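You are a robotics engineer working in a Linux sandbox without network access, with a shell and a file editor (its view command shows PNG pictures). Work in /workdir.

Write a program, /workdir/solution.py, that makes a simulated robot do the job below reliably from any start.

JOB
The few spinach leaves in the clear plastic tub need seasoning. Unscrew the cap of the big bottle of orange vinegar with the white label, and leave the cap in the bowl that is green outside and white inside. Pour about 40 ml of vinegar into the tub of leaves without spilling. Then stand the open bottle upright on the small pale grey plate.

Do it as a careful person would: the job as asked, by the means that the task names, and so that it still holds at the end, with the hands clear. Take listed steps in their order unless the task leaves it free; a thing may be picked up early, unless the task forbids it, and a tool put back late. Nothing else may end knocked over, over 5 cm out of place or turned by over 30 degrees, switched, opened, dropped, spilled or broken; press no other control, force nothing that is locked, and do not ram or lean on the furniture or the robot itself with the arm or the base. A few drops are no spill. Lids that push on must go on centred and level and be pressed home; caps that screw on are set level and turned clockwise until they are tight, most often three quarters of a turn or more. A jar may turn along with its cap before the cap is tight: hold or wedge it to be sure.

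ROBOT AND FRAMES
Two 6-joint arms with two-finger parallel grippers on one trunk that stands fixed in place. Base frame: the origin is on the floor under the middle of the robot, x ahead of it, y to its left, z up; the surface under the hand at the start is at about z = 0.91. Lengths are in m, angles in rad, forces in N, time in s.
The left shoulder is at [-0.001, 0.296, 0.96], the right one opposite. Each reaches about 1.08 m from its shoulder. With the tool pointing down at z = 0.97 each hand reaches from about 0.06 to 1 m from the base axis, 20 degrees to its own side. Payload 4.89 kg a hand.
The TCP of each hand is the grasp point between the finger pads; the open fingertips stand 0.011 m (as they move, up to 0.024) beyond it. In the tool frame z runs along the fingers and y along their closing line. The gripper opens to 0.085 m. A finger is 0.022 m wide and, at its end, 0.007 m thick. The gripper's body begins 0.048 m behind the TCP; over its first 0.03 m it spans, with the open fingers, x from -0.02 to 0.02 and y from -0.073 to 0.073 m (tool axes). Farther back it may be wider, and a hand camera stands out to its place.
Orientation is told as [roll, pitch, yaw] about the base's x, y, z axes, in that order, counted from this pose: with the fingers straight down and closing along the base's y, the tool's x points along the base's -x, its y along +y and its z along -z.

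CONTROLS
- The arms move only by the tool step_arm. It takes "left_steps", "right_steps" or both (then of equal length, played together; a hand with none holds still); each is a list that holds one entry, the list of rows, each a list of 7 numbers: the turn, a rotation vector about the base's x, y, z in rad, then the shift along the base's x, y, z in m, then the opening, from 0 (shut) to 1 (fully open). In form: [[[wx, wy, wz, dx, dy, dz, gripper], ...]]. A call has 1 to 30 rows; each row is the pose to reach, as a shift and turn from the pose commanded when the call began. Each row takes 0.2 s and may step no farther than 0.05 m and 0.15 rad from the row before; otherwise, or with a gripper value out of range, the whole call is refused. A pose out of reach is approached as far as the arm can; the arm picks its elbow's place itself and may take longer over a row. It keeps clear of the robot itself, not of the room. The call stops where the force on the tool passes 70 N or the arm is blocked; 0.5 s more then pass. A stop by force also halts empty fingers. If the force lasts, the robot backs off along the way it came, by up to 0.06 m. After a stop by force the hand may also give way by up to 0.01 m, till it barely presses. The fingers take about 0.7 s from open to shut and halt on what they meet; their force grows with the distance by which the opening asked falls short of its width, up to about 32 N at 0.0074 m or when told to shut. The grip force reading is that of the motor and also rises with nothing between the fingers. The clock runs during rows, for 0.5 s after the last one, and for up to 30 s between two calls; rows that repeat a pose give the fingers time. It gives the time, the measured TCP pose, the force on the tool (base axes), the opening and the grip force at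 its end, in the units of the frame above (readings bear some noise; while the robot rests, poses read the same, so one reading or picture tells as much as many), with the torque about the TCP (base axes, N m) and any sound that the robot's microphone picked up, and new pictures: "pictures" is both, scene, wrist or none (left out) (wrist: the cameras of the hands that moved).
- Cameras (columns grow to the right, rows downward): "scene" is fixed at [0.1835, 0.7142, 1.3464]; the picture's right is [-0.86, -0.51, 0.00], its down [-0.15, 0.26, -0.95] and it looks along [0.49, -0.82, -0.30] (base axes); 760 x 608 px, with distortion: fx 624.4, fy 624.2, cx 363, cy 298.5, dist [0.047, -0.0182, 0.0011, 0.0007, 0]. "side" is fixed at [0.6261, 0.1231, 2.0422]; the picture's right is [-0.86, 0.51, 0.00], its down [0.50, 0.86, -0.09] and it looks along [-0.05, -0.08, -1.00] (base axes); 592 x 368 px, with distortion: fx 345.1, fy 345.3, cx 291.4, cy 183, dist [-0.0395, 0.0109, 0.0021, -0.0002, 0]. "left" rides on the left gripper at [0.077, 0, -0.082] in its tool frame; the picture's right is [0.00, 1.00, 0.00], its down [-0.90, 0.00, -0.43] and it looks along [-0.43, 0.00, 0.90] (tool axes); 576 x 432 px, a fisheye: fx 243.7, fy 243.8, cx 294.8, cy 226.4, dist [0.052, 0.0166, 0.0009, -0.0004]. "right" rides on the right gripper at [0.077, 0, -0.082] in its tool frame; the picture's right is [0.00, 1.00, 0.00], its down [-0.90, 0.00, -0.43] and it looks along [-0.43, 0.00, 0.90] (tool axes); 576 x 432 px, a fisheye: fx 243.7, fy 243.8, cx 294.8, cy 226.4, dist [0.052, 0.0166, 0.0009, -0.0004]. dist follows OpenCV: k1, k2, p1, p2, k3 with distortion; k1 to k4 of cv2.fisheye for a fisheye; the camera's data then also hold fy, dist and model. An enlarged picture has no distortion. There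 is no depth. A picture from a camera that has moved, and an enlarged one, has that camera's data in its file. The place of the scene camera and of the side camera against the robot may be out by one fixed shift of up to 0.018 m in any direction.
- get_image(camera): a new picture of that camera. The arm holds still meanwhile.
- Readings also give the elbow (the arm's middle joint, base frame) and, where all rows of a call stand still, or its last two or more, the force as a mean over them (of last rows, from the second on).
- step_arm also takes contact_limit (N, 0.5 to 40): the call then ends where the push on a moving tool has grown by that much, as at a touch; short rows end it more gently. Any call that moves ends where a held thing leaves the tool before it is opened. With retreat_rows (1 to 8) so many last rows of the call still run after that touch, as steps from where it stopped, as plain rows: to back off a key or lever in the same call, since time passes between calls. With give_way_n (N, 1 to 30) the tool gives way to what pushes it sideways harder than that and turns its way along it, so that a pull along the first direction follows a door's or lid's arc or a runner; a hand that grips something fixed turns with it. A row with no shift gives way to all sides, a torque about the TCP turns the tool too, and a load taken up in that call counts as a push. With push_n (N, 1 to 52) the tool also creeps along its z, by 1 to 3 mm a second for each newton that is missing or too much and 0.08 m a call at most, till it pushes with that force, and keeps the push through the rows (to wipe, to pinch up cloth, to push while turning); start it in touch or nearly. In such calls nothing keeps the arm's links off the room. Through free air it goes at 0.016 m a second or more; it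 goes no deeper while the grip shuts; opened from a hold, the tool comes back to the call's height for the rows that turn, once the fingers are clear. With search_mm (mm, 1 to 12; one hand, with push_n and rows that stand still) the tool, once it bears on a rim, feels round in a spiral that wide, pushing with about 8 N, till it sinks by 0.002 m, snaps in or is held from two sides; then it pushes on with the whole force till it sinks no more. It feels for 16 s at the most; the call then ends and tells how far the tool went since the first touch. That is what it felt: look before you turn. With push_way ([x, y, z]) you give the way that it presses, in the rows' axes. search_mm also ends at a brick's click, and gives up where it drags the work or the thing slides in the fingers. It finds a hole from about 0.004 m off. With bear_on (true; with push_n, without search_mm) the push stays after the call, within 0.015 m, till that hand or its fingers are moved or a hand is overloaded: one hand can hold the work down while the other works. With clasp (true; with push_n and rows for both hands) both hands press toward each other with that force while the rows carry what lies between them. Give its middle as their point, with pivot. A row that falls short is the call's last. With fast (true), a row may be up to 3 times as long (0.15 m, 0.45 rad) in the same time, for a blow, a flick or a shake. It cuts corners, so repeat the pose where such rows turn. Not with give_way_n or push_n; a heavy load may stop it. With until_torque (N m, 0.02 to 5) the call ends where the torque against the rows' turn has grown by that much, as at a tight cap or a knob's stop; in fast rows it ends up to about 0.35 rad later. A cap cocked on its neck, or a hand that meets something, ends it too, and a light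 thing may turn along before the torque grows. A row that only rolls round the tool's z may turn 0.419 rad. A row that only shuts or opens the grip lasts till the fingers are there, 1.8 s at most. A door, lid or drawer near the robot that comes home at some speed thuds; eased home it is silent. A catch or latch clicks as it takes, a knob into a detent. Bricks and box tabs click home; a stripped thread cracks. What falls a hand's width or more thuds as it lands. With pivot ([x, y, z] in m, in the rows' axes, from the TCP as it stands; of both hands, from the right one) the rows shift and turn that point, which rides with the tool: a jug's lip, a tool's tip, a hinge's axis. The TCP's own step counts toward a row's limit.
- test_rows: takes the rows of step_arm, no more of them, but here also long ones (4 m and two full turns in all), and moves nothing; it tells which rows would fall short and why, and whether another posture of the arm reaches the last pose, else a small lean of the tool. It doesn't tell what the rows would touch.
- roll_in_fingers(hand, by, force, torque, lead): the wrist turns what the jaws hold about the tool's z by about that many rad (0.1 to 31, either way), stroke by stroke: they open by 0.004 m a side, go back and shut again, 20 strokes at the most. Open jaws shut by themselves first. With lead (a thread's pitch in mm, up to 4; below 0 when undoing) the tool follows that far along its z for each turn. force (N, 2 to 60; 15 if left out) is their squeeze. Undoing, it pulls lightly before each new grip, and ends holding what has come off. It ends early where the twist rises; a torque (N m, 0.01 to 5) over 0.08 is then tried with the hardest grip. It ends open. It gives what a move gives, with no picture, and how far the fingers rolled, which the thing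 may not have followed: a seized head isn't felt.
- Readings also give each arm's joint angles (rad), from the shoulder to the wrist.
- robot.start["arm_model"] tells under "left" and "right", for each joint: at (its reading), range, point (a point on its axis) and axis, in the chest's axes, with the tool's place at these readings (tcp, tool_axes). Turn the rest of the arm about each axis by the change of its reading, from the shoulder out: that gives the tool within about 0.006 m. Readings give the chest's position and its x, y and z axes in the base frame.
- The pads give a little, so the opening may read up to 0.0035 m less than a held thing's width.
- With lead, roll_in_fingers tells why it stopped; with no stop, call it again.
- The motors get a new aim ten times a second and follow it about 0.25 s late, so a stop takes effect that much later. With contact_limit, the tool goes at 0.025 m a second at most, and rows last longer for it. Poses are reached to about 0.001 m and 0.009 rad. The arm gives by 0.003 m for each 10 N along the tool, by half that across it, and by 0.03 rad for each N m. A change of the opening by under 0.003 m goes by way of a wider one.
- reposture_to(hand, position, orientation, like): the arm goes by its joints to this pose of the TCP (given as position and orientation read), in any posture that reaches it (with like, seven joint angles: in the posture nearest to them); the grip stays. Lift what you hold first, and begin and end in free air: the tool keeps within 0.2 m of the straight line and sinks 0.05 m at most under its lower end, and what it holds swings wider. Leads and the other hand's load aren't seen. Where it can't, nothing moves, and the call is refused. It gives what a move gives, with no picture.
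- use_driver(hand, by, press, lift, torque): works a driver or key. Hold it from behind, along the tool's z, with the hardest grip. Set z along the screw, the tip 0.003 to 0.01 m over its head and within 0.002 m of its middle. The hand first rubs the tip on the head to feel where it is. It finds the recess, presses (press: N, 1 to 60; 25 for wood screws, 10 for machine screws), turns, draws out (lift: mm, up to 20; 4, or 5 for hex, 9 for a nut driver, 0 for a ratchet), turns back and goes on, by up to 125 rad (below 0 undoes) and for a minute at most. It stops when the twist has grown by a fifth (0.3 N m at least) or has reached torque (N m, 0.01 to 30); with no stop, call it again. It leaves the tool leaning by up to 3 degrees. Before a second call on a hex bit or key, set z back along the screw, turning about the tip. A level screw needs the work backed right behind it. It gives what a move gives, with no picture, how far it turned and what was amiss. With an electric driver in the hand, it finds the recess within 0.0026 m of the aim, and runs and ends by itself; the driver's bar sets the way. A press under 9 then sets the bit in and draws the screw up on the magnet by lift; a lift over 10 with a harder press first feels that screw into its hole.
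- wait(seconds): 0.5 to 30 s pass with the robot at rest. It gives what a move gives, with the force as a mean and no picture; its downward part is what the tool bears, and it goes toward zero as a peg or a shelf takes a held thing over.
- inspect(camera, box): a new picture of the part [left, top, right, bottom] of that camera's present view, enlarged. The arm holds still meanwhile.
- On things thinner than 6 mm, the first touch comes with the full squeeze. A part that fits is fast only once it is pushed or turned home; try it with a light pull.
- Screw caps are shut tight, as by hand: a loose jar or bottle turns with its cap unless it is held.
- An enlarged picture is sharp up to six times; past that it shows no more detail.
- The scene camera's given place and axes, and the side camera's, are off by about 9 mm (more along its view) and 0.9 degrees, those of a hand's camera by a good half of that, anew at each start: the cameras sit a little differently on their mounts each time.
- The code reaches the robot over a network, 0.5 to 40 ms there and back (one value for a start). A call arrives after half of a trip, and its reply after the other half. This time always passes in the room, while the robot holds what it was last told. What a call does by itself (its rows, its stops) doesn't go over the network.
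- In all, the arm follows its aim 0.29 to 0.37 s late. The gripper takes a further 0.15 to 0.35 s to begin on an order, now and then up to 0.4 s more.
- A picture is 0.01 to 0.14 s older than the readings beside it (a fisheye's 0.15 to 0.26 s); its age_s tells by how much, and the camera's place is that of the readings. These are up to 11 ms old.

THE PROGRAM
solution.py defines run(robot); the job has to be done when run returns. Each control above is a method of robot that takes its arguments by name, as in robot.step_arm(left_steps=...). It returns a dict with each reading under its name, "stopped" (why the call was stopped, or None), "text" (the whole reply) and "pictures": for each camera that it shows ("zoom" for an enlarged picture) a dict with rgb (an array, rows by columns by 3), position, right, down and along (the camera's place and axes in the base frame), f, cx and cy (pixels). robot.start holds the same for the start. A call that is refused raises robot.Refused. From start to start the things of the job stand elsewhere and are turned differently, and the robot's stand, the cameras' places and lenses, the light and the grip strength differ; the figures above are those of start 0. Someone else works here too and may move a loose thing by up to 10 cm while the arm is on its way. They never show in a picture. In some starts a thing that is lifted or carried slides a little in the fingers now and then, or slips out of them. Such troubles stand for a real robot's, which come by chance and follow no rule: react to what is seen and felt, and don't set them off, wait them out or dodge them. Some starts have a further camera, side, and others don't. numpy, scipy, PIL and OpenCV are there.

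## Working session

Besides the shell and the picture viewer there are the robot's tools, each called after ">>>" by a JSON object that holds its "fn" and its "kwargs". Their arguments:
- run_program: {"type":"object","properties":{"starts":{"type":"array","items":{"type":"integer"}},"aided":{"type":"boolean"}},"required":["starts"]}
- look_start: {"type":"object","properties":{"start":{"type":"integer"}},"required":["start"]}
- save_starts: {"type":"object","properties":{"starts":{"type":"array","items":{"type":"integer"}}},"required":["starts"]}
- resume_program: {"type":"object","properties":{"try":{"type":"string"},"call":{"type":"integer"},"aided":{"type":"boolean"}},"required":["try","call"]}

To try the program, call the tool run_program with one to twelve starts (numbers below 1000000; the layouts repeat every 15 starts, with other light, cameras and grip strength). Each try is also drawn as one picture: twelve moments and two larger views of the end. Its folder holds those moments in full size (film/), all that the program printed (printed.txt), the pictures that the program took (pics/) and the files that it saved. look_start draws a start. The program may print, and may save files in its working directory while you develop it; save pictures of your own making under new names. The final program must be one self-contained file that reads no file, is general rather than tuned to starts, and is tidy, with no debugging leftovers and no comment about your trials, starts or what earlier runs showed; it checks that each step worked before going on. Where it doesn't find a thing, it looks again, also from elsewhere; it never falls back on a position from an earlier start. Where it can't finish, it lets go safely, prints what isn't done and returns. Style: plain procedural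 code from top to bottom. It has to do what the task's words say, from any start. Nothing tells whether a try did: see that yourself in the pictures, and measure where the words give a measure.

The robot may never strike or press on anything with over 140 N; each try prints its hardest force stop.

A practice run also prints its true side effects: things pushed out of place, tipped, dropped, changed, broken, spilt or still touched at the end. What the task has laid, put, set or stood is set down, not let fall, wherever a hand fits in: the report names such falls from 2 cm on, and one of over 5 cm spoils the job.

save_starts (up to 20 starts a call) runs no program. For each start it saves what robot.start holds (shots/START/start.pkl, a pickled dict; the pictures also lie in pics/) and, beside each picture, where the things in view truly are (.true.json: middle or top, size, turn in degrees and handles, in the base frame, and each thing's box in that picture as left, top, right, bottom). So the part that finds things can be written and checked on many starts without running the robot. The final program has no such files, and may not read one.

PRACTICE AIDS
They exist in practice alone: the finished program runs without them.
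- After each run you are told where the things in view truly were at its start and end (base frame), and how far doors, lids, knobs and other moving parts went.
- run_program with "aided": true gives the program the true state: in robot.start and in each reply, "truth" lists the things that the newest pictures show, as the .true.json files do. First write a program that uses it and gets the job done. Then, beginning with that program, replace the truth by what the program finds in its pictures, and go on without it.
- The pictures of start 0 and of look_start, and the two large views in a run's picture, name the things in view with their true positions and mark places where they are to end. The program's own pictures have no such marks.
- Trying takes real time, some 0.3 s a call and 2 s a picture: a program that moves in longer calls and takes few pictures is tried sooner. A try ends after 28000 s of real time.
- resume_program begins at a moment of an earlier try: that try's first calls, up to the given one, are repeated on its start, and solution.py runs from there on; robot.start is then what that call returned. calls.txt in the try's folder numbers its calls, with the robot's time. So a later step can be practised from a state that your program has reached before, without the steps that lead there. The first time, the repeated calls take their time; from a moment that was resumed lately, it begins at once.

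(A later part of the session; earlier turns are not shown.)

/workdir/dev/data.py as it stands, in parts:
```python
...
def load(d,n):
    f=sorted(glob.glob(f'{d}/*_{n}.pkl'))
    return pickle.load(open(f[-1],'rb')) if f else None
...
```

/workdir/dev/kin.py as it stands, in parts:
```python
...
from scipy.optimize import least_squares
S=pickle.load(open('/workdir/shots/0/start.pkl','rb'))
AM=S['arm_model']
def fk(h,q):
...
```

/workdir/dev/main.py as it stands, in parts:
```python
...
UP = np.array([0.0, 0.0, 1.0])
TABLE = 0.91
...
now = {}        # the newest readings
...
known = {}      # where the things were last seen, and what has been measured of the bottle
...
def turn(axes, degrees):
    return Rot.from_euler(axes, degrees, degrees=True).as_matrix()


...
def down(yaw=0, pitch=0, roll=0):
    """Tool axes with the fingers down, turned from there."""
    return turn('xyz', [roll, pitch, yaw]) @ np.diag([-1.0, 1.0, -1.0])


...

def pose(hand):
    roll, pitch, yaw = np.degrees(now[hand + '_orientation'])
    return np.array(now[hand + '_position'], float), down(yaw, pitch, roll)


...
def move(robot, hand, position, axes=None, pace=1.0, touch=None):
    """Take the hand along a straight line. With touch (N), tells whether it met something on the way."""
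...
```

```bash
    rest(robot)
    return view_of(robot.get_image(camera=hand)['pictures'][hand], hand)


def look(robot, hand):
    return remounted(snap(robot, hand), mounts)


def refind(robot, name, hands=('left',), floor=()):
    """Find a thing anew near its last place, if need be from other places too, and return how far it has moved."""
    home = pose('left')
    views = [look(robot, hand) for hand in hands]
    place = find(name, views, around(known[name], 0.13), *floor)
    for shift in ((0, 0.06, 0.06), (-0.08, 0.04, 0.08), (0.04, 0.14, 0.06)):
        if place is None:
            move(robot, 'left', home[0] + shift)
            views = views[-1:] + [look(robot, 'left')]
            place = find(name, views, around(known[name], 0.2), *floor)
            move(robot, 'left', *home)
    if place is None:
        raise Trouble(f'the {name} is not to be seen')
    moved, known[name] = apart(place, known[name]), place
    return moved


def gauge(robot):
    """The ml in the bottle, which the right hand holds upright. Also notes how far it has slid in the fingers."""
    for swing in (0, -10, -10):
        if swing:
            move(robot, 'right', pose('right')[0], turn('z', swing) @ pose('right')[1], pace=0.5)
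        rest(robot, 2.0)
        view = remounted(view_of(robot.inspect(camera='right', box=[165, 90, 425, 370])['pictures']['zoom'], 'right'), mounts)
        position, axes = pose('right')
        reading = read_gauge(view, position, axes[:, 0])
        if reading:
            known['grip'] = reading[0]
            return millilitres(reading[1])
    raise Trouble('the level of the vinegar is not to be seen')


# ---------------------------------------------------------------------------------------------------------- the job

def survey(robot):
    """Look over the worktop with both hand cameras, calibrate them and find the four things."""
    stations = (('left', (0.45, 0.28, 0.39), down(55)), ('right', (0.45, -0.22, 0.39), down(55)),
                ('left', (0.55, 0.32, 0.37), down(0, -28)), ('right', (0.55, -0.15, 0.39), down(0, -28)),
                ('right', (0.55, -0.30, 0.37), down(-55)), ('left', (0.60, 0.20, 0.37), down(-55)),
                ('left', (0.55, 0.30, 0.39), down(0, 20, -25)), ('right', (0.52, -0.25, 0.39), down(0, 20, 25)))
    views = [view_of(robot.start['pictures'][hand], hand) for hand in ('left', 'right')]
    missing = ['bottle', 'bowl', 'plate', 'tub']
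    for shift in ((0, 0, 0), (0.03, 0.09, -0.02), (-0.05, -0.08, 0.03)):
        for hand, position, axes in stations:
            move(robot, hand, np.add(position, shift) + TABLE * UP, axes)
            views.append(snap(robot, hand))
        mounts.update(calibrate(views) or {})
        if mounts:
            views = [remounted(view, mounts) for view in views]
            known.update({name: find(name, views, WORKTOP) for name in missing})
            missing = [name for name in missing if known[name] is None]
        if not missing:
            return
        views = []
    raise Trouble('not found: ' + ', '.join(missing))


def close_in(robot, axes):
    """Bring the open right hand down behind the bottle and round it. False if the bottle is not where it was."""
    for back, rise, touch, hands, slack in ((0.12, 0.17, None, ('right', 'left'), 0.015), (0.11, 0, 4, ('right', 'left'), 0.015),
                                            (0.07, 0, 3, ('right', 'left'), 0.004), (0, 0, 3, ('left',), 0.005)):
        start = pose('right')[0]
        goal = np.r_[known['bottle'], TABLE + GRIP_H + rise] - back * axes[:, 2]
        if move(robot, 'right', goal, axes, pace=0.5 if touch else 1, touch=touch) or refind(robot, 'bottle', hands) > slack:
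            move(robot, 'right', start)
            return False
    return True


def grasp_bottle(robot):
    move(robot, 'left', np.array([0.6, 0.4, TABLE + 0.39]), down(-60, -20))
    move(robot, 'right', np.array([0.42, -0.28, TABLE + 0.39]), down())
    yaw = side_yaw(known['bottle'])
    now.update(robot.reposture_to(hand='right', position=(np.r_[known['bottle'], TABLE + 0.36] - 0.16 * heading(yaw)).tolist(),
                                  orientation=np.radians([0, 90, yaw - 180]).tolist(), like=[0.5, 0, 0, 2.2, 0.68, -1.6, 0]))
    for _ in range(5):
        move(robot, 'left', *eye_on(known['bottle'], 110, 0.25, TABLE + 0.42))
        refind(robot, 'bottle', ('right', 'left'))
        if close_in(robot, level(side_yaw(known['bottle']))):
            grip(robot, 'right', 0)
            position, axes = pose('right')
            if abs(now['right_width'] - 2 * BOTTLE_R) < 0.006:
                known['bottle'] = (position + (np.r_[known['bottle'], position[2]] - position) @ axes[:, 2] * axes[:, 2])[:2]
                known['grip'] = position[2] - TABLE
                return
            grip(robot, 'right', 1)
            move(robot, 'right', position - 0.07 * axes[:, 2], pace=0.5)
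        move(robot, 'right', np.r_[pose('right')[0][:2], TABLE + 0.3])
    raise Trouble('the right hand got no hold of the bottle')


def unscrew_cap(robot):
    cap = np.r_[known['bottle'], TABLE + CAP_TOP + 0.006]
    opening['left'] = 0.7
    move(robot, 'left', cap + 0.04 * UP, down())
    if move(robot, 'left', cap, pace=0.3, touch=4):
        raise Trouble('the left fingers do not get round the cap')
    for _ in range(4):
        grip(robot, 'left', 0)
        if abs(now['left_width'] - 2 * CAP_R) > 0.005:
            raise Trouble('the left fingers are not on the cap')
        now.update(robot.roll_in_fingers(hand='left', by=-12, force=30, torque=2.0, lead=-3))
        if 'come off' in (now['stopped'] or ''):
            known['cap'] = known['bottle']
            return
    raise Trouble('the cap does not come off')


def leave_cap(robot):
    move(robot, 'left', pose('left')[0] + 0.03 * UP, pace=0.4)
    for _ in range(4):
        away = known['bowl'] - known['bottle']
        axes = down(np.degrees(np.arctan2(away[1], away[0])) - 180)
        move(robot, 'left', np.r_[known['bowl'], TABLE + 0.29], axes, pace=0.7)
        if refind(robot, 'bowl') > 0.02:
            continue
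        move(robot, 'left', np.r_[known['bowl'], TABLE + 0.12], pace=0.7)
        if refind(robot, 'bowl') > 0.008:
            move(robot, 'left', np.r_[pose('left')[0][:2], TABLE + 0.29])
            continue
        lower(robot, 'left', TABLE + BOWL_FLOOR, 1.5)
        grip(robot, 'left', 0.6)
        move(robot, 'left', np.r_[known['bowl'], TABLE + 0.17], pace=0.7)
        grip(robot, 'left', 1)
        refind(robot, 'bowl')
        if find('cap', [look(robot, 'left')], around(known['bowl'], 0.01), TABLE + BOWL_FLOOR) is None:
            raise Trouble('the cap is not in the bowl')
        move(robot, 'left', np.r_[known['bowl'], TABLE + 0.33])
        return
    raise Trouble('the bowl does not stay in place')


def pour_pose(aim, tilt):
    """The right hand's pose at this tilt: pouring, the lip is over the aim; before, the foot clears the tub."""
    lip = level(POUR_YAW, 74) @ [BOTTLE_H - known['grip'], MOUTH_R, 0]
    rise = np.interp(tilt, [0, 30, 60], [0.065, 0.045, 0]) + np.cos(np.radians(tilt)) * (known['grip'] - GRIP_H)
    back = np.interp(tilt, [0, 60], [0.03, 0])
    return np.r_[aim - lip[:2], TABLE + TUB_H + 0.11 + rise] - back * heading(POUR_YAW), level(POUR_YAW, tilt)


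def choose_aim(robot):
    """A point over the tub, as far inside its rim as the right arm's reach allows."""
    spin = turn('z', known['tub'][2])[:2, :2]
    stream = 0.03 * np.abs(heading(POUR_YAW - 90)[:2] @ spin)
    for margin in (0.07, 0.06, 0.05, 0.04, 0.03):
        room = np.maximum(TUB_HALF - stream - margin, 0)
        aim = known['tub'][:2] + spin @ np.clip((RIGHT_ARM_AXIS - known['tub'][:2]) @ spin, -room, room)
        if reaches(robot, 'right', [pour_pose(aim + 0.008 * heading(40)[:2], tilt) for tilt in (0, 30, 60, 80)]):
            return aim
    raise Trouble('the tub is out of reach')


def tip(robot, aim, tilts):
    for tilt in tilts:
        move(robot, 'right', *pour_pose(aim, tilt), pace=0.7)


def pour(robot):
    move(robot, 'left', *eye_on(known['tub'], 110, 0.29, TABLE + 0.36))
    refind(robot, 'tub')
    move(robot, 'right', np.r_[pose('right')[0][:2], CARRY_Z], pace=0.55)
    full = None
    for _ in range(6):
        aim = choose_aim(robot)
        position, axes = pour_pose(aim, 0)
        if full is None:
            move(robot, 'right', np.r_[position[:2] - (0.08, 0.02), CARRY_Z], axes, pace=0.7)
        tip(robot, aim, [0])
        left = gauge(robot)
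        full = full or left
        if full - left > POUR_ML - POUR_SLACK_ML:
            print(f'Poured about {full - left:.0f} ml.')
            move(robot, 'right', np.r_[position[:2] - (0.08, 0.02), CARRY_Z], axes, pace=0.7)
            return
        if refind(robot, 'tub') > 0.025:
            continue
        ready, final = brim_angle(left) - 4, brim_angle(full - POUR_ML) + POUR_HEAD
        tip(robot, aim, [30, ready])
        if refind(robot, 'tub') < 0.025:
            tilts = np.r_[np.linspace(ready, final, 4)[1:], [final] * POUR_ROWS, np.linspace(final, ready - 8, 5)[1:]]
            play(robot, 'right', [pour_pose(aim, tilt) for tilt in tilts])
            rest(robot, 1.0)
        tip(robot, aim, [30, 0])
    raise Trouble('the vinegar did not run as it should')


def set_bottle_down(robot):
    lower(robot, 'right', TABLE + GRIP_H - 0.02, 6)
    grip(robot, 'right', 1)
    position, axes = pose('right')
    move(robot, 'right', position - 0.09 * axes[:, 2], pace=0.45)
    known['bottle'] = position[:2]


def stand_bottle(robot):
    for _ in range(4):
        axes = level(side_yaw(known['plate']))
        move(robot, 'right', np.r_[known['plate'], CARRY_Z], axes, pace=0.7)
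        move(robot, 'left', *eye_on(known['plate'], 100, 0.36, TABLE + 0.39))
        if refind(robot, 'plate') > 0.02:
            continue
        move(robot, 'right', np.r_[known['plate'], TABLE + known['grip'] + 0.05], pace=0.7)
        if refind(robot, 'plate') < 0.01:
            set_bottle_down(robot)
            refind(robot, 'bottle', ('right', 'left'), (TABLE + PLATE_FLOOR,))
            refind(robot, 'plate')
            if apart(known['bottle'], known['plate']) > 0.03:
                raise Trouble('the bottle is not in the middle of the plate')
            return
        move(robot, 'right', np.r_[pose('right')[0][:2], CARRY_Z], pace=0.7)
    raise Trouble('the plate does not stay in place')


def let_go(robot):
    pass


def run(robot):
    now.update(robot.start)
    opening.update(left=1, right=1)
    mounts.clear()
    known.clear()
    steps = ((survey, 'find the things'), (grasp_bottle, 'take hold of the bottle'), (unscrew_cap, 'unscrew the cap'),
             (leave_cap, 'leave the cap in the bowl'), (pour, 'pour the vinegar'), (stand_bottle, 'stand the bottle on the plate'))
    for done, (step, _) in enumerate(steps):
        try:
            step(robot)
        except (Trouble, robot.Refused) as trouble:
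            let_go(robot)
            print(f'Stopped because {trouble}. Not done: ' + '; '.join(text for _, text in steps[done:]) + '.')
            return
    print('Done.')
EOF
cat > dbg.py <<'EOF'


# ======================= DEV WRAPPER =======================
import pickle, sys, time
NAMES = {'bottle': 'cider vinegar bottle', 'bowl': 'cereal bowl', 'plate': 'side plate', 'tub': 'clear salad tub', 'cap': 'lid'}
TR, CNT = {}, [0]
def log(*a):
    print(*a, file=open('log.txt', 'a'))
def where():
    f, out = sys._getframe(2), []
    while f and f.f_code.co_name != 'run':
        out.append(f.f_code.co_name); f = f.f_back
    return '<'.join(n for n in out if n not in ('call', '<listcomp>', 'snap', 'look', 'play', 'rest'))
class Proxy:
    def __init__(s, r): s.r, s.start, s.Refused = r, r.start, r.Refused
    def __getattr__(s, name):
        def call(**kw):
            if name == 'step_arm' and DRY and 'right_steps' in kw and len(kw['right_steps'][0]) == POUR_ROWS + 7 and where().startswith('pour'):
                kw['right_steps'] = [[[0.0] * 7] * 3]; known['dry'] = True
            r = getattr(s.r, name)(**kw); CNT[0] += 1
            if name in ('get_image', 'inspect'):
                pickle.dump({'pictures': r['pictures'], 'truth': r.get('truth'), 'now': {k: v for k, v in now.items() if k not in ('pictures', 'truth')},
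                             'mounts': dict(mounts), 'known': dict(known), 'where': where()}, open(f'{CNT[0]:03d}.pkl', 'wb'))
                log(CNT[0], name, kw['camera'], where())
                for t in r.get('truth') or []:
                    for k, n in NAMES.items():
                        if t['name'] != n: continue
                        h = {'bottle': 'right', 'cap': 'left'}.get(k)
                        if h and holds(h):
                            p, R = pose(h); e = R.T @ (t['centre'] - p); log('     in hand', k, e.round(4), t['tilt'])
                            if 'in' + k in TR and np.linalg.norm(e - TR['in' + k]) > 0.0025: print('SLID', k, CNT[0], where(), (1e3 * (e - TR['in' + k])).round(1), t['tilt'])
                            TR['in' + k] = e
                        elif k in TR and k != 'cap' and 'in' + k not in TR and np.linalg.norm(np.subtract(t['centre'], TR[k]['centre'])) > 0.004:
                            print('MOVED', k, CNT[0], where(), TR[k]['centre'], t['centre'], t['yaw'], t['tilt'])
                        TR[k] = t
            elif name == 'test_rows':
                log(CNT[0], name, where(), {k: v for k, v in r.items() if k != 'pictures'})
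            else:
                hs = [h for h in ('left', 'right') if h + '_steps' in kw or kw.get('hand') == h]
                if name == 'wait' and 'upward' in where(): log(CNT[0], 'force', r.get('left_mean force'), r.get('right_mean force'))
                for h in hs:
                    log(CNT[0], name, h, where(), 't', r['clock'], r[h + '_position'], np.degrees(r[h + '_orientation']).round(1), 'F', r[h + '_ft_force'], 'w', r[h + '_width'], 'q', np.round(r[h + '_joint angles'], 1), (r['stopped'] or '')[:150])
                snd = [l for l in r['text'].split('\n') if 'sound' in l or 'heard' in l]
                if snd: print('SOUND', CNT[0], where(), snd)
            return r
        return call
def wrap(name, f):
    def g(views, area, *a):
        t0 = time.process_time(); place, score = f(views, area, *a); t = TR.get(name)
        err = None if t is None else (1e3 * (place[:2] - t['centre'][:2])).round(1)
        log('   FIND', name, len(views), np.round(place, 4), 'score %.2f' % score, 'err', err, t and t['yaw'], 'cpu %.1f' % (time.process_time() - t0))
        if score < 1.2 * FINDERS[name][1]: print('LOW', name, CNT[0], '%.2f' % score, err)
        return place, score
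    return g
for _n, (_f, _s) in list(FINDERS.items()): FINDERS[_n] = (wrap(_n, _f), _s)
_gauge, _run = gauge, run
def gauge(robot):
    ml = _gauge(robot); log('   GAUGE %.1f ml grip %.4f' % (ml, known['grip']))
    if WEIGH: now.update(robot.wait(seconds=WEIGH)); log('   WEIGHT', now['right_mean force']); print('gauge %.1f weight' % ml, now['right_mean force'][2])
    return ml - 40 * known.get('dry', 0)
def run(robot):
    _run(Proxy(robot))
EOF
cat > build.sh <<'EOF'
cd /workdir
if [ "$1" = final ]; then cp dev/main.py solution.py; else (cat dev/main.py; echo "DRY, WEIGH = ${2:-0}, ${3:-0}"; cat dev/dbg.py) > solution.py; fi
python -m py_compile solution.py && rm -rf __pycache__ && wc -l solution.py
EOF
sh build.sh dev 0 30
cat > t10.py <<'EOF'
import main as M, numpy as np, pickle, time
from data import RUNS, load, truth, fixes
for d in RUNS:
    fx=fixes(d); V=lambda n,h: M.remounted(M.view_of(load(d,n)['pictures'][h],h),fx)
    vs=[V(n,h) for n in ('start','s1','s2','s3','s4') for h in ('left','right')]
    out=d[-7:]; t=time.time()
    for k,n in (('bottle','cider vinegar bottle'),('bowl','cereal bowl'),('plate','side plate'),('tub','clear salad tub')):
        p,s=M.FINDERS[k][0](vs,M.WORKTOP); out+=' %s %.1f %.2f'%(k,1e3*M.apart(p,np.array(truth(d,n)['centre'])),s)
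    B=np.array(truth(d,'cider vinegar bottle')['centre'])
    if '006' in d:
        for combo in ([V('top','left')],[V('top','left'),V('near','right')]):
            p,s=M.find_bottle(combo,M.around(B,.13)); out+=' | %.1f %.2f'%(1e3*M.apart(p,B),s)
    else:
        W=np.array(truth(d,'cereal bowl')['centre']); p,s=M.find_cap([V('capin','left')],M.around(W,.01),.918); out+=' cap %.1f %.2f'%(1e3*M.apart(p,W),s)
        p,s=M.find_cap([V('overbowl2','left')],M.around(W,.01),.918); out+=' empty %.2f'%s
        r=load(d,'over'); M.now.update(r); p,R=M.pose('right'); out+=str(np.round(M.read_gauge(M.remounted(M.view_of(load(d,'lv1')['pictures']['zoom'],'right'),fx),p,R[:,0]),4))
    print(out,round(time.time()-t,1))
print(M.millilitres(.1925),M.brim_angle(M.millilitres(.1925)),M.brim_angle(M.millilitres(.1925)-40))
EOF
python t10.py
```

```text
815 solution.py
_start1 bottle 0.7 0.35 bowl 2.0 0.80 plate 1.4 0.89 tub 6.4 0.41 cap 0.0 0.94 empty -0.00[0.1198 0.192 ] 9.1
start14 bottle 2.8 0.42 bowl 3.0 0.94 plate 2.0 0.66 tub 8.1 0.38 cap 6.0 0.98 empty -0.00[0.117  0.1909] 8.8
_start6 bottle 0.9 0.36 bowl 2.2 0.96 plate 2.2 0.88 tub 5.0 0.41 cap 8.2 1.29 empty -0.00[0.1182 0.1913] 8.8
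start10 bottle 0.8 0.39 bowl 2.8 0.78 plate 1.0 0.73 tub 9.2 0.40 | 0.8 0.44 | 1.9 0.41 9.3
start11 bottle 0.3 0.35 bowl 1.4 0.81 plate 1.0 0.79 tub 6.4 0.40 | 0.5 0.39 | 0.8 0.37 9.4
start12 bottle 0.6 0.33 bowl 2.2 0.93 plate 2.0 0.81 tub 5.0 0.37 | 0.9 0.37 | 1.1 0.37 9.8
start13 bottle 0.9 0.39 bowl 2.0 0.96 plate 2.2 0.73 tub 5.0 0.40 | 0.5 0.46 | 1.6 0.45 9.4
start15 bottle 1.1 0.40 bowl 2.0 0.97 plate 1.0 0.81 tub 4.2 0.41 | 0.3 0.45 | 0.4 0.44 8.8
_start2 bottle 1.7 0.35 bowl 4.1 0.93 plate 1.0 0.82 tub 5.4 0.37 | 2.3 0.39 | 2.2 0.38 9.0
_start3 bottle 1.6 0.35 bowl 2.0 0.85 plate 1.4 0.75 tub 6.1 0.36 | 1.4 0.38 | 1.8 0.37 10.1
_start4 bottle 1.7 0.41 bowl 2.2 0.95 plate 1.0 0.67 tub 7.8 0.37 | 1.4 0.45 | 1.8 0.43 9.8
_start5 bottle 0.9 0.35 bowl 2.8 0.72 plate 1.0 0.70 tub 7.8 0.38 | 0.1 0.42 | 0.8 0.36 9.7
_start7 bottle 0.4 0.36 bowl 1.4 0.86 plate 0.0 0.85 tub 4.5 0.36 | 1.8 0.41 | 2.1 0.37 9.9
_start8 bottle 1.1 0.36 bowl 2.2 0.79 plate 1.0 0.89 tub 6.7 0.41 | 0.7 0.41 | 1.1 0.38 9.6
_start9 bottle 0.4 0.36 bowl 1.0 0.94 plate 2.2 0.86 tub 6.4 0.41 | 2.3 0.41 | 1.2 0.37 9.7
772.085000395428 67.12739274721035 72.02242121028847
```

>>> {"fn": "run_program", "kwargs": {"starts": [6], "aided": true}}

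```text
start 6: the program ran to its end; ended at 110 s after 57 calls; force stops 0; side effects: vinegar bottle is still touched; vinegar bottle/cap is still touched; picture: runs/007_start6/film.png
truly, at the start (base frame, m): cider vinegar bottle middle [0.448, -0.085, 1.033], turned -66.0 degrees; cereal bowl middle [0.469, 0.168, 0.944], turned -68.0 degrees; clear salad tub middle [0.817, 0.19, 0.952], turned 5.0 degrees; side plate middle [0.49, -0.367, 0.92], turned 101.0 degrees; lid middle [0.448, -0.085, 1.152], turned -66.0 degrees; seasoning jar flip lid middle [0.693, 0.037, 1.04], turned to -0.0 degrees (shut 0.0, open 150.0); salt canister spout middle [0.722, -0.064, 1.047], turned to -0.0 degrees (shut 0.0, open 60.0); seasoning jar middle [0.693, 0.038, 0.973], turned -20.0 degrees
truly, at the end (base frame, m): cider vinegar bottle middle [0.448, -0.085, 1.033], turned -66.0 degrees; cereal bowl middle [0.469, 0.168, 0.944], turned -68.0 degrees; clear salad tub middle [0.817, 0.19, 0.952], turned 5.0 degrees; side plate middle [0.49, -0.367, 0.92], turned 101.0 degrees; lid middle [0.454, -0.034, 1.189], turned -107.0 degrees; seasoning jar flip lid middle [0.693, 0.037, 1.04], turned to -0.0 degrees (shut 0.0, open 150.0); salt canister spout middle [0.722, -0.064, 1.047], turned to -0.0 degrees (shut 0.0, open 60.0); seasoning jar middle [0.693, 0.038, 0.973], turned -20.0 degrees; salt canister middle [0.73, -0.045, 0.979], turned -24.0 degrees; table fork middle [0.782, -0.182, 0.956], turned -50.0 degrees; black plastic bowl middle [0.807, -0.212, 0.939], turned -90.0 degrees; spinach leaf middle [0.746, 0.222, 0.918], turned -69.0 degrees
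truly, parts that move: seasoning jar flip lid turns from 0 (shut) to 150 (open) degrees: -0 at the start, -0 to -0 on the way, -0 at the end; salt canister spout turns from 0 (shut) to 60 (open) degrees: -0 at the start, -0 to -0 on the way, -0 at the end
Stopped because the left hand does not reach [0.47 0.17 1.2 ]. Not done: leave the cap in the bowl; pour the vinegar; stand the bottle on the plate.
```

```bash
cd /workdir/runs/007_start6; tail -n 42 log.txt | cut -c1-260; tail -5 calls.txt | cut -c1-400
```

```text
12 get_image right survey
13 step_arm right move<survey t 16.1 [0.5508, -0.2999, 1.2798] [  0.   0. -55.] F [-0.2, 0.1, 0.4] w 0.0852 q [-0.   0.   0.   1.2  1.2  1.6  0.9] 
15 get_image right survey
16 step_arm left move<survey t 19.5 [0.5999, 0.1999, 1.2795] [ -0.2   0.  -55. ] F [-0.8, 0.5, -0.3] w 0.0852 q [ 0.2  0.3  0.   0.9  1.2  1.6 -0.8] 
18 get_image left survey
19 step_arm left move<survey t 23.0 [0.55, 0.2999, 1.3011] [-24.7  20.    0.1] F [-0.1, -1.0, 0.5] w 0.0852 q [-0.2  0.3  0.   0.8  0.7  1.2 -0.2] 
21 get_image left survey
22 step_arm right move<survey t 26.3 [0.5186, -0.2491, 1.3003] [25.  19.7  0. ] F [-0.5, 0.0, 0.1] w 0.0852 q [-0.1  0.2  0.   1.   0.7  1.2 -0.1] 
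24 get_image right survey
   FIND bottle 10 [ 0.4478 -0.0847] score 0.36 err [-0.2  0.3] -66.0 cpu 1.2
   FIND bowl 10 [0.47  0.168] score 0.96 err [1. 0.] -68.0 cpu 0.6
   FIND plate 10 [ 0.489 -0.367] score 0.88 err [-1.  0.] 101.0 cpu 0.6
   FIND tub 10 [0.819 0.193 4.5  ] score 0.42 err [2. 3.] 5.0 cpu 6.9
25 step_arm left move<grasp_bottle t 41.7 [0.5999, 0.3991, 1.2996] [ -0.1 -20.  -59.9] F [0.3, -0.3, 0.3] w 0.0852 q [-0.4  0.   0.   1.2  1.3  1.2 -1.4] 
26 step_arm right move<grasp_bottle t 43.4 [0.4215, -0.2813, 1.2997] [0.  0.2 0.1] F [0.4, 0.0, -0.7] w 0.0852 q [ 0.  -0.2  0.   1.3  1.1  1.6  0. ] 
27 reposture_to right grasp_bottle t 48.8 [0.2889, -0.1071, 1.2699] [-135.2   89.7   52.9] F [0.5, -0.3, 0.5] w 0.0852 q [ 1.1 -0.4  0.   1.9 -0.  -2.5 -0. ] 
28 step_arm left move<grasp_bottle t 51.5 [0.3974, 0.0545, 1.2818] [ -0.1 -21.5 -70. ] F [0.3, 0.9, 0.4] w 0.0852 q [ 0.4 -0.2  0.   1.5  1.6  1.3 -0.8] 
30 get_image right refind<grasp_bottle
32 get_image left refind<grasp_bottle
   FIND bottle 2 [ 0.4481 -0.0855] score 0.42 err [ 0.1 -0.5] -66.0 cpu 0.2
33 step_arm right move<close_in<grasp_bottle t 54.8 [0.3301, -0.1022, 1.1999] [ 99.5  89.8 -72.5] F [0.4, 0.5, -0.9] w 0.0852 q [ 1.  -0.3  0.   2.1  0.2 -2.4 -0. ] 
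35 get_image right refind<close_in<grasp_bottle
37 get_image left refind<close_in<grasp_bottle
   FIND bottle 2 [ 0.4484 -0.0856] score 0.42 err [ 0.4 -0.6] -66.0 cpu 0.2
38 step_arm right move<close_in<grasp_bottle t 64.5 [0.3391, -0.101, 1.0308] [  69.2   89.8 -102.7] F [-0.2, -1.0, -0.2] w 0.0852 q [ 0.9 -0.1  0.   2.4  0.7 -2.4 -0. ] 
40 get_image right refind<close_in<grasp_bottle
42 get_image left refind<close_in<grasp_bottle
   FIND bottle 2 [ 0.4487 -0.0857] score 0.44 err [ 0.7 -0.7] -66.0 cpu 0.2
43 step_arm right move<close_in<grasp_bottle t 69.0 [0.3797, -0.0956, 1.0295] [-134.2   89.7   53.8] F [-0.3, -0.2, 1.0] w 0.0852 q [ 0.8 -0.1  0.   2.3  0.7 -2.3  0. ] 
45 get_image right refind<close_in<grasp_bottle
47 get_image left refind<close_in<grasp_bottle
   FIND bottle 2 [ 0.4486 -0.0858] score 0.40 err [ 0.6 -0.8] -66.0 cpu 0.2
48 step_arm right move<close_in<grasp_bottle t 74.7 [0.4484, -0.085, 1.03] [  67.4   89.8 -104.5] F [0.6, -0.4, -0.3] w 0.0852 q [ 0.7  0.   0.   2.3  0.7 -2.1 -0. ] 
50 get_image left refind<close_in<grasp_bottle
   FIND bottle 1 [ 0.4482 -0.0851] score 0.38 err [ 0.2 -0.1] -66.0 cpu 0.1
51 step_arm right grip<grasp_bottle t 78.0 [0.4484, -0.0852, 1.0302] [ 74.5  89.8 -97.5] F [0.1, 1.0, 0.3] w 0.0737 q [ 0.7  0.   0.   2.3  0.7 -2.1 -0. ] 
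52 step_arm left move<unscrew_cap t 80.6 [0.4477, -0.0855, 1.2059] [ 0.1  0.  -0.1] F [0.1, -0.6, 0.0] w 0.0592 q [0.7 0.3 0.  1.  1.3 1.6 0.7] 
53 step_arm left move<unscrew_cap t 82.9 [0.4486, -0.0846, 1.1646] [ 0.2 -0.1 -0.2] F [-0.4, 0.3, -0.3] w 0.0592 q [0.7 0.3 0.  1.1 1.5 1.6 0.7] 
54 step_arm left grip<unscrew_cap t 84.5 [0.4486, -0.085, 1.1649] [ 0.  -0.1 -0.2] F [-0.5, -1.8, 0.5] w 0.0346 q [0.7 0.3 0.  1.1 1.5 1.6 0.7] 
55 roll_in_fingers left unscrew_cap t 107.1 [0.4485, -0.0856, 1.1735] [ 1.000e-01 -2.000e-01  1.097e+02] F [-0.3, -0.7, -0.4] w 0.0346 q [0.7 0.3 0.  1.1 1.4 1.6 2.6] it has come off its thread and is still held
56 step_arm left move<leave_cap t 108.2 [0.4478, -0.0853, 1.2032] [ 1.000e-01 -2.000e-01  1.097e+02] F [-0.9, -0.8, 0.2] w 0.0346 q [0.7 0.3 0.  1.  1.4 1.6 2.6] 
57 step_arm left move<leave_cap t 110.2 [0.4542, -0.0337, 1.2024] [  0.4  -0.2 139.4] F [-0.1, 0.2, 0.1] w 0.0346 q [0.6 0.2 0.  1.1 1.4 1.6 3.1] 
53 82.9 s step_arm
54 84.5 s step_arm
55 107.1 s roll_in_fingers
56 108.2 s step_arm
57 110.2 s step_arm
```

```bash
cd /workdir/dev; python - <<'EOF'
import pickle
print(pickle.load(open('/workdir/shots/0/start.pkl','rb'))['arm_model']['left']['range'])
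s=open('main.py').read()
s=s.replace("""    move(robot, 'left', pose('left')[0] + 0.03 * UP, pace=0.4)
    for _ in range(4):
        away = known['bowl'] - known['bottle']
        axes = down(np.degrees(np.arctan2(away[1], away[0])) - 180)
        move(robot, 'left', np.r_[known['bowl'], TABLE + 0.29], axes, pace=0.7)
""","""    position, axes = pose('left')
    move(robot, 'left', position + 0.03 * UP, pace=0.4)
    move(robot, 'left', position + 0.03 * UP, turn('z', -np.degrees(now['left_joint angles'][-1])) @ axes)
    for _ in range(4):
        move(robot, 'left', np.r_[known['bowl'], TABLE + 0.29], clear_of_bottle(known['bowl']), pace=0.7)
""")
s=s.replace("""def pose(hand):""","""def clear_of_bottle(xy):
    \"\"\"Axes for the left hand over xy with its narrow side to the bottle and its camera away from it.\"\"\"
    dx, dy = known['bottle'] - xy
    yaw = np.degrees(np.arctan2(dy, dx))
    return down(yaw if -140 < yaw < 110 else np.clip(yaw, -140, 110))


def pose(hand):""").replace("down(yaw if -140 < yaw < 110 else np.clip(yaw, -140, 110))","down(np.clip(yaw, -140, 110))")
open('main.py','w').write(s)
EOF
sh build.sh dev 0 30
```

```text
[[-2.96706, 2.96706], [-1.65806, 1.95477], [0.0, 0.0], [0.03491, 2.86234], [-1.15192, 4.76475], [-2.96706, 2.96706], [-3.05433, 3.05433]]
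822 solution.py
```

>>> {"fn": "run_program", "kwargs": {"starts": [6], "aided": true}}

```text
start 6: the program ran to its end; ended at 372 s after 150 calls; force stops 0; side effects: salad tub was pushed out of place; vinegar bottle is still touched; picture: runs/008_start6/film.png
truly, at the start (base frame, m): cider vinegar bottle middle [0.448, -0.085, 1.033], turned -66.0 degrees; cereal bowl middle [0.469, 0.168, 0.944], turned -68.0 degrees; clear salad tub middle [0.817, 0.19, 0.952], turned 5.0 degrees; side plate middle [0.49, -0.367, 0.92], turned 101.0 degrees; lid middle [0.448, -0.085, 1.152], turned -66.0 degrees; seasoning jar flip lid middle [0.693, 0.037, 1.04], turned to -0.0 degrees (shut 0.0, open 150.0); salt canister spout middle [0.722, -0.064, 1.047], turned to -0.0 degrees (shut 0.0, open 60.0); seasoning jar middle [0.693, 0.038, 0.973], turned -20.0 degrees
truly, at the end (base frame, m): cider vinegar bottle middle [0.674, 0.189, 1.107], turned -14.0 degrees; cereal bowl middle [0.471, 0.168, 0.944], turned -67.0 degrees; clear salad tub middle [0.877, 0.182, 0.952], turned 1.0 degrees; side plate middle [0.49, -0.367, 0.92], turned 101.0 degrees; seasoning jar flip lid middle [0.693, 0.037, 1.04], turned to -0.0 degrees (shut 0.0, open 150.0); seasoning jar middle [0.693, 0.038, 0.973], turned -20.0 degrees; salt canister spout middle [0.722, -0.064, 1.047], turned to -0.0 degrees (shut 0.0, open 60.0); spinach leaf middle [0.805, 0.219, 0.918], turned -72.0 degrees; lid middle [0.473, 0.167, 0.925], turned 15.0 degrees; salt canister middle [0.73, -0.045, 0.979], turned -24.0 degrees; spinach leaf middle [0.871, 0.152, 0.918], turned -4.0 degrees; spinach leaf middle [0.959, 0.197, 0.919], turned 66.0 degrees; bag of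 shredded cheese middle [0.938, 0.005, 0.964]; tap spout middle [1.069, 0.625, 1.05], turned to 0.0 degrees (shut 0.0, open -65.0)
truly, parts that move: seasoning jar flip lid turns from 0 (shut) to 150 (open) degrees: -0 at the start, -0 to -0 on the way, -0 at the end; salt canister spout turns from 0 (shut) to 60 (open) degrees: -0 at the start, -0 to -0 on the way, -0 at the end; tap spout turns from 0 (shut) to -65 (open) degrees: 0 at the start, 0 to 0 on the way, 0 at the end
SLID bottle 85 gauge<gauge<pour [-50.7  -0.2   1.9] 2
gauge 777.1 weight -11.38
gauge 773.9 weight -11.05
gauge 766.7 weight -10.99
SLID bottle 131 refind<pour [-5.3  0.9  0.4] 61
gauge 777.6 weight -10.97
SLID bottle 146 refind<pour [-3.6  1.1  0.2] 60
Stopped because the right arm was stopped: stopped in row 6 (right hand): the held thing left the tool; the commanded pose is now the measured one. Not done: pour the vinegar; stand the bottle on the plate.
```

```bash
cd /workdir/runs/008_start6; awk '/^58 /{f=1} f' log.txt | cut -c1-250 | head -90
```

```text
58 step_arm left move<leave_cap t 116.2 [0.4683, 0.1683, 1.2] [  0.2  -0.2 -94.9] F [0.0, -0.7, -0.8] w 0.0343 q [ 0.3 -0.1  0.   1.5  1.4  1.6 -1.4] 
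60 get_image left refind<leave_cap
     in hand bottle [ 0.0026 -0.0007 -0.0003] 0
     in hand cap [0.0001 0.0005 0.0131] 1
   FIND bowl 1 [0.47  0.168] score 0.98 err [1. 0.] -68.0 cpu 0.0
61 step_arm left move<leave_cap t 119.2 [0.4707, 0.1672, 1.0308] [  0.2  -0.2 -94.8] F [0.1, 0.2, 0.2] w 0.0343 q [ 0.3 -0.   0.   1.9  1.9  1.6 -1.4] 
63 get_image left refind<leave_cap
     in hand bottle [ 0.0026 -0.0007 -0.0003] 0
     in hand cap [-0.0002  0.0005  0.0129] 1
   FIND bowl 1 [0.47  0.166] score 0.85 err [ 1. -2.] -68.0 cpu 0.0
64 force [-0.09, 0.18, 0.36] [0.79, -0.89, 0.42]
65 step_arm left move<lower<leave_cap t 126.8 [0.4715, 0.1678, 0.9411] [  0.1  -0.2 -94.9] F [-0.2, -0.3, 1.4] w 0.0343 q [ 0.3  0.1  0.   2.   2.1  1.6 -1.4] stopped in row 25 (left hand): the force on the tool changed by as much as was asked; the c
66 force [0.31, -0.01, 0.51] [0.7, -0.9, 0.0]
67 step_arm left move<lower<leave_cap t 128.7 [0.4715, 0.1678, 0.941] [  0.1  -0.1 -94.9] F [-0.8, 1.1, 3.0] w 0.0343 q [ 0.3  0.1  0.   2.   2.1  1.6 -1.4] 
68 force [-0.08, 0.42, 2.72] [0.91, -0.64, 0.14]
69 step_arm left grip<leave_cap t 131.1 [0.4716, 0.168, 0.9401] [  0.   -0.1 -94.9] F [-0.4, 1.0, -0.6] w 0.0505 q [ 0.3  0.1  0.   2.   2.1  1.6 -1.4] 
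70 step_arm left move<leave_cap t 132.8 [0.4687, 0.1654, 1.0804] [  0.1  -0.1 -94.8] F [-0.4, 0.1, 0.0] w 0.0513 q [ 0.3 -0.1  0.   1.8  1.7  1.6 -1.4] 
71 step_arm left grip<leave_cap t 134.2 [0.4689, 0.1654, 1.0804] [  0.1  -0.1 -94.8] F [-0.9, -0.6, 0.4] w 0.0854 q [ 0.3 -0.1  0.   1.8  1.7  1.6 -1.4] 
73 get_image left refind<leave_cap
     in hand bottle [ 0.0026 -0.0007 -0.0003] 0
   FIND bowl 1 [0.472 0.166] score 0.98 err [ 1. -2.] -67.0 cpu 0.0
75 get_image left leave_cap
     in hand bottle [ 0.0026 -0.0007 -0.0003] 0
   FIND cap 1 [0.472 0.166] score 1.55 err [-1. -1.] 15.0 cpu 0.0
76 step_arm left move<leave_cap t 137.8 [0.4715, 0.1661, 1.2396] [  0.2  -0.1 -94.9] F [0.7, 0.3, -0.5] w 0.0854 q [ 0.3 -0.   0.   1.4  1.3  1.6 -1.4] 
77 step_arm left move<pour t 140.0 [0.7575, 0.3654, 1.2388] [ -0.2 -30.1 -70.1] F [1.0, -0.6, -0.7] w 0.0854 q [-0.3  0.4  0.   0.9  1.4  1.  -1.5] 
79 get_image left refind<pour
     in hand bottle [ 0.0026  0.0002 -0.0004] 0
   FIND tub 1 [0.82  0.194 4.5  ] score 0.50 err [3. 4.] 5.0 cpu 1.6
80 step_arm right move<pour t 145.4 [0.4483, -0.0859, 1.1899] [  66.9   89.8 -105.1] F [0.3, -0.3, -11.4] w 0.074 q [ 0.7 -0.2  0.   2.   0.2 -2.1 -0. ] 
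81 test_rows reaches<choose_aim<pour {'stopped': None, 'text': 'every row is in reach', 'every row is in reach': '', 'truth': [{'name': 'cider vinegar bottle', 'centre': [0.448, -0.086, 1.145], 'size': [0.078, 0.076, 0.246], 'yaw': -65.0, 'tilt': 1, 
82 step_arm right move<pour t 148.2 [0.5662, 0.1957, 1.1894] [-175.6   89.8   69.2] F [0.4, 0.1, -11.2] w 0.074 q [ 0.5  0.4  0.   1.3  0.2 -1.   0. ] 
83 step_arm right move<tip<pour t 149.5 [0.6449, 0.2157, 1.1699] [-106.6   89.9  138.6] F [-0.5, -0.4, -11.3] w 0.074 q [ 0.5  0.6  0.   1.1  0.1 -0.9  0. ] 
85 inspect right gauge<gauge<pour
     in hand bottle [-0.0481  0.      0.0015] 2
86 step_arm right move<gauge<gauge<pour t 153.3 [0.6453, 0.2156, 1.1699] [ -14.5   89.8 -139.1] F [0.6, -0.2, -11.2] w 0.074 q [ 0.6  0.6  0.   1.2  0.1 -1.2  0. ] 
88 inspect right gauge<gauge<pour
     in hand bottle [-0.048  -0.0001  0.0016] 2
   GAUGE 777.1 ml grip 0.1416
   WEIGHT [-0.02, 0.02, -11.38]
91 get_image left refind<pour
     in hand bottle [-0.048  -0.      0.0017] 2
   FIND tub 1 [0.821 0.195 4.5  ] score 0.44 err [4. 5.] 5.0 cpu 1.5
92 step_arm right move<tip<pour t 191.1 [0.67, 0.2203, 1.1691] [-90.   60.5 154.6] F [-0.6, -0.3, -11.4] w 0.074 q [ 0.5  0.6  0.   1.   0.1 -0.9  0.5] 
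93 step_arm right move<tip<pour t 193.1 [0.6766, 0.2344, 1.115] [-90.   27.7 154.8] F [0.3, 0.6, -10.9] w 0.074 q [ 0.5  0.7  0.   1.1  0.2 -0.9  1.1] 
95 get_image left refind<pour
     in hand bottle [-0.0478 -0.0004  0.0018] 62
   FIND tub 1 [0.82  0.194 3.   ] score 0.47 err [3. 4.] 5.0 cpu 1.6
96 step_arm right pour t 199.8 [0.6754, 0.2322, 1.1262] [-89.8  35.1 155.3] F [0.4, 0.0, -11.0] w 0.074 q [ 0.5  0.7  0.   1.   0.2 -0.9  1. ] 
98 step_arm right move<tip<pour t 203.1 [0.6703, 0.2197, 1.1689] [-90.6  59.5 154.5] F [0.3, 0.0, -10.3] w 0.074 q [ 0.5  0.6  0.   1.   0.1 -0.9  0.5] 
99 step_arm right move<tip<pour t 204.9 [0.6637, 0.2075, 1.1916] [ 23.9  89.7 -91.2] F [0.8, -0.4, -10.6] w 0.074 q [ 0.5  0.6  0.   1.   0.  -0.9 -0. ] 
100 test_rows reaches<choose_aim<pour {'stopped': None, 'text': 'every row is in reach', 'every row is in reach': '', 'truth': [{'name': 'cider vinegar bottle', 'centre': [0.664, 0.208, 1.143], 'size': [0.078, 0.076, 0.246], 'yaw': -7.0, 'tilt': 2, '
101 step_arm right move<tip<pour t 205.8 [0.6647, 0.2073, 1.1913] [102.3  89.4 -12.7] F [1.4, 0.3, -11.5] w 0.074 q [ 0.5  0.6  0.   1.   0.1 -0.9 -0. ] 
103 inspect right gauge<gauge<pour
     in hand bottle [-0.0484  0.0004  0.0011] 3
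104 step_arm right move<gauge<gauge<pour t 209.6 [0.664, 0.2074, 1.1911] [ 84.3  89.3 -40.7] F [0.4, -0.7, -11.4] w 0.074 q [ 0.5  0.6  0.   1.1  0.1 -1.1 -0. ] 
106 inspect right gauge<gauge<pour
     in hand bottle [-0.0482 -0.0001  0.0012] 3
   GAUGE 773.9 ml grip 0.1424
   WEIGHT [0.03, 0.02, -11.05]
109 get_image left refind<pour
     in hand bottle [-0.0482 -0.0001  0.0012] 3
   FIND tub 1 [0.821 0.195 4.5  ] score 0.43 err [4. 5.] 5.0 cpu 1.7
110 step_arm right move<tip<pour t 247.7 [0.6722, 0.2203, 1.1694] [-90.1  60.2 154.7] F [0.2, 0.3, -10.6] w 0.074 q [ 0.5  0.6  0.   1.   0.1 -0.9  0.5] 
111 step_arm right move<tip<pour t 249.7 [0.6766, 0.2346, 1.1146] [-89.9  27.2 155.2] F [0.7, 0.3, -11.1] w 0.074 q [ 0.5  0.7  0.   1.   0.2 -0.9  1.1] 
113 get_image left refind<pour
     in hand bottle [-0.0484 -0.0006  0.0016] 63
   FIND tub 1 [0.82  0.194 3.   ] score 0.48 err [3. 4.] 5.0 cpu 1.5
114 step_arm right pour t 256.3 [0.6769, 0.2315, 1.1261] [-90.   34.7 154.8] F [0.8, 0.5, -10.0] w 0.074 q [ 0.5  0.7  0.   1.   0.2 -0.9  1. ] 
116 step_arm right move<tip<pour t 259.5 [0.6713, 0.2211, 1.1691] [-90.5  59.5 154.6] F [0.6, -0.8, -11.9] w 0.074 q [ 0.5  0.6  0.   1.   0.1 -0.9  0.5] 
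117 step_arm right move<tip<pour t 261.8 [0.6648, 0.2078, 1.1928] [ 41.5  89.6 -73.5] F [-0.5, -0.9, -9.9] w 0.074 q [ 0.5  0.6  0.   1.   0.  -0.9 -0. ] 
118 test_rows reaches<choose_aim<pour {'stopped': None, 'text': 'every row is in reach', 'every row is in reach': '', 'truth': [{'name': 'cider vinegar bottle', 'centre': [0.666, 0.209, 1.145], 'size': [0.078, 0.076, 0.246], 'yaw': -7.0, 'tilt': 2, '
119 step_arm right move<tip<pour t 262.6 [0.6648, 0.2069, 1.1926] [118.9  89.7   3.8] F [0.0, 0.4, -10.0] w 0.074 q [ 0.5  0.6  0.   1.   0.  -0.9 -0. ] 
121 inspect right gauge<gauge<pour
     in hand bottle [-0.0486  0.0005  0.0014] 3
122 step_arm right move<gauge<gauge<pour t 266.4 [0.6655, 0.2071, 1.1922] [ 78.8  89.6 -46.2] F [-0.1, 0.7, -10.7] w 0.074 q [ 0.5  0.6  0.   1.1  0.1 -1.1 -0. ] 
124 inspect right gauge<gauge<pour
     in hand bottle [-0.0484  0.0005  0.0016] 3
   GAUGE 766.7 ml grip 0.1402
   WEIGHT [-0.02, 0.03, -10.99]
127 get_image left refind<pour
     in hand bottle [-0.0483  0.0005  0.0016] 3
   FIND tub 1 [0.821 0.195 4.5  ] score 0.41 err [4. 5.] 5.0 cpu 1.6
128 step_arm right move<tip<pour t 304.5 [0.6687, 0.2208, 1.1677] [-90.   60.  154.9] F [0.1, -0.2, -11.5] w 0.074 q [ 0.5  0.6  0.   1.   0.1 -0.9  0.5] 
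129 step_arm right move<tip<pour t 306.6 [0.6759, 0.236, 1.1133] [-90.1  26.6 154.9] F [-0.7, -1.5, -12.2] w 0.074 q [ 0.5  0.7  0.   1.1  0.2 -0.9  1.1] 
131 get_image left refind<pour
     in hand bottle [-0.0536  0.0014  0.002 ] 61
   FIND tub 1 [0.82  0.194 4.5  ] score 0.50 err [3. 4.] 5.0 cpu 1.6
132 step_arm right pour t 313.2 [0.6754, 0.2336, 1.1228] [-89.6  33.6 155.1] F [-0.2, 0.8, -10.0] w 0.074 q [ 0.5  0.7  0.   1.   0.2 -0.9  1. ] 
134 step_arm right move<tip<pour t 316.7 [0.6691, 0.2212, 1.1685] [-90.5  59.4 155. ] F [-0.6, 0.4, -11.2] w 0.074 q [ 0.5  0.6  0.   1.   0.1 -0.9  0.5] 
```

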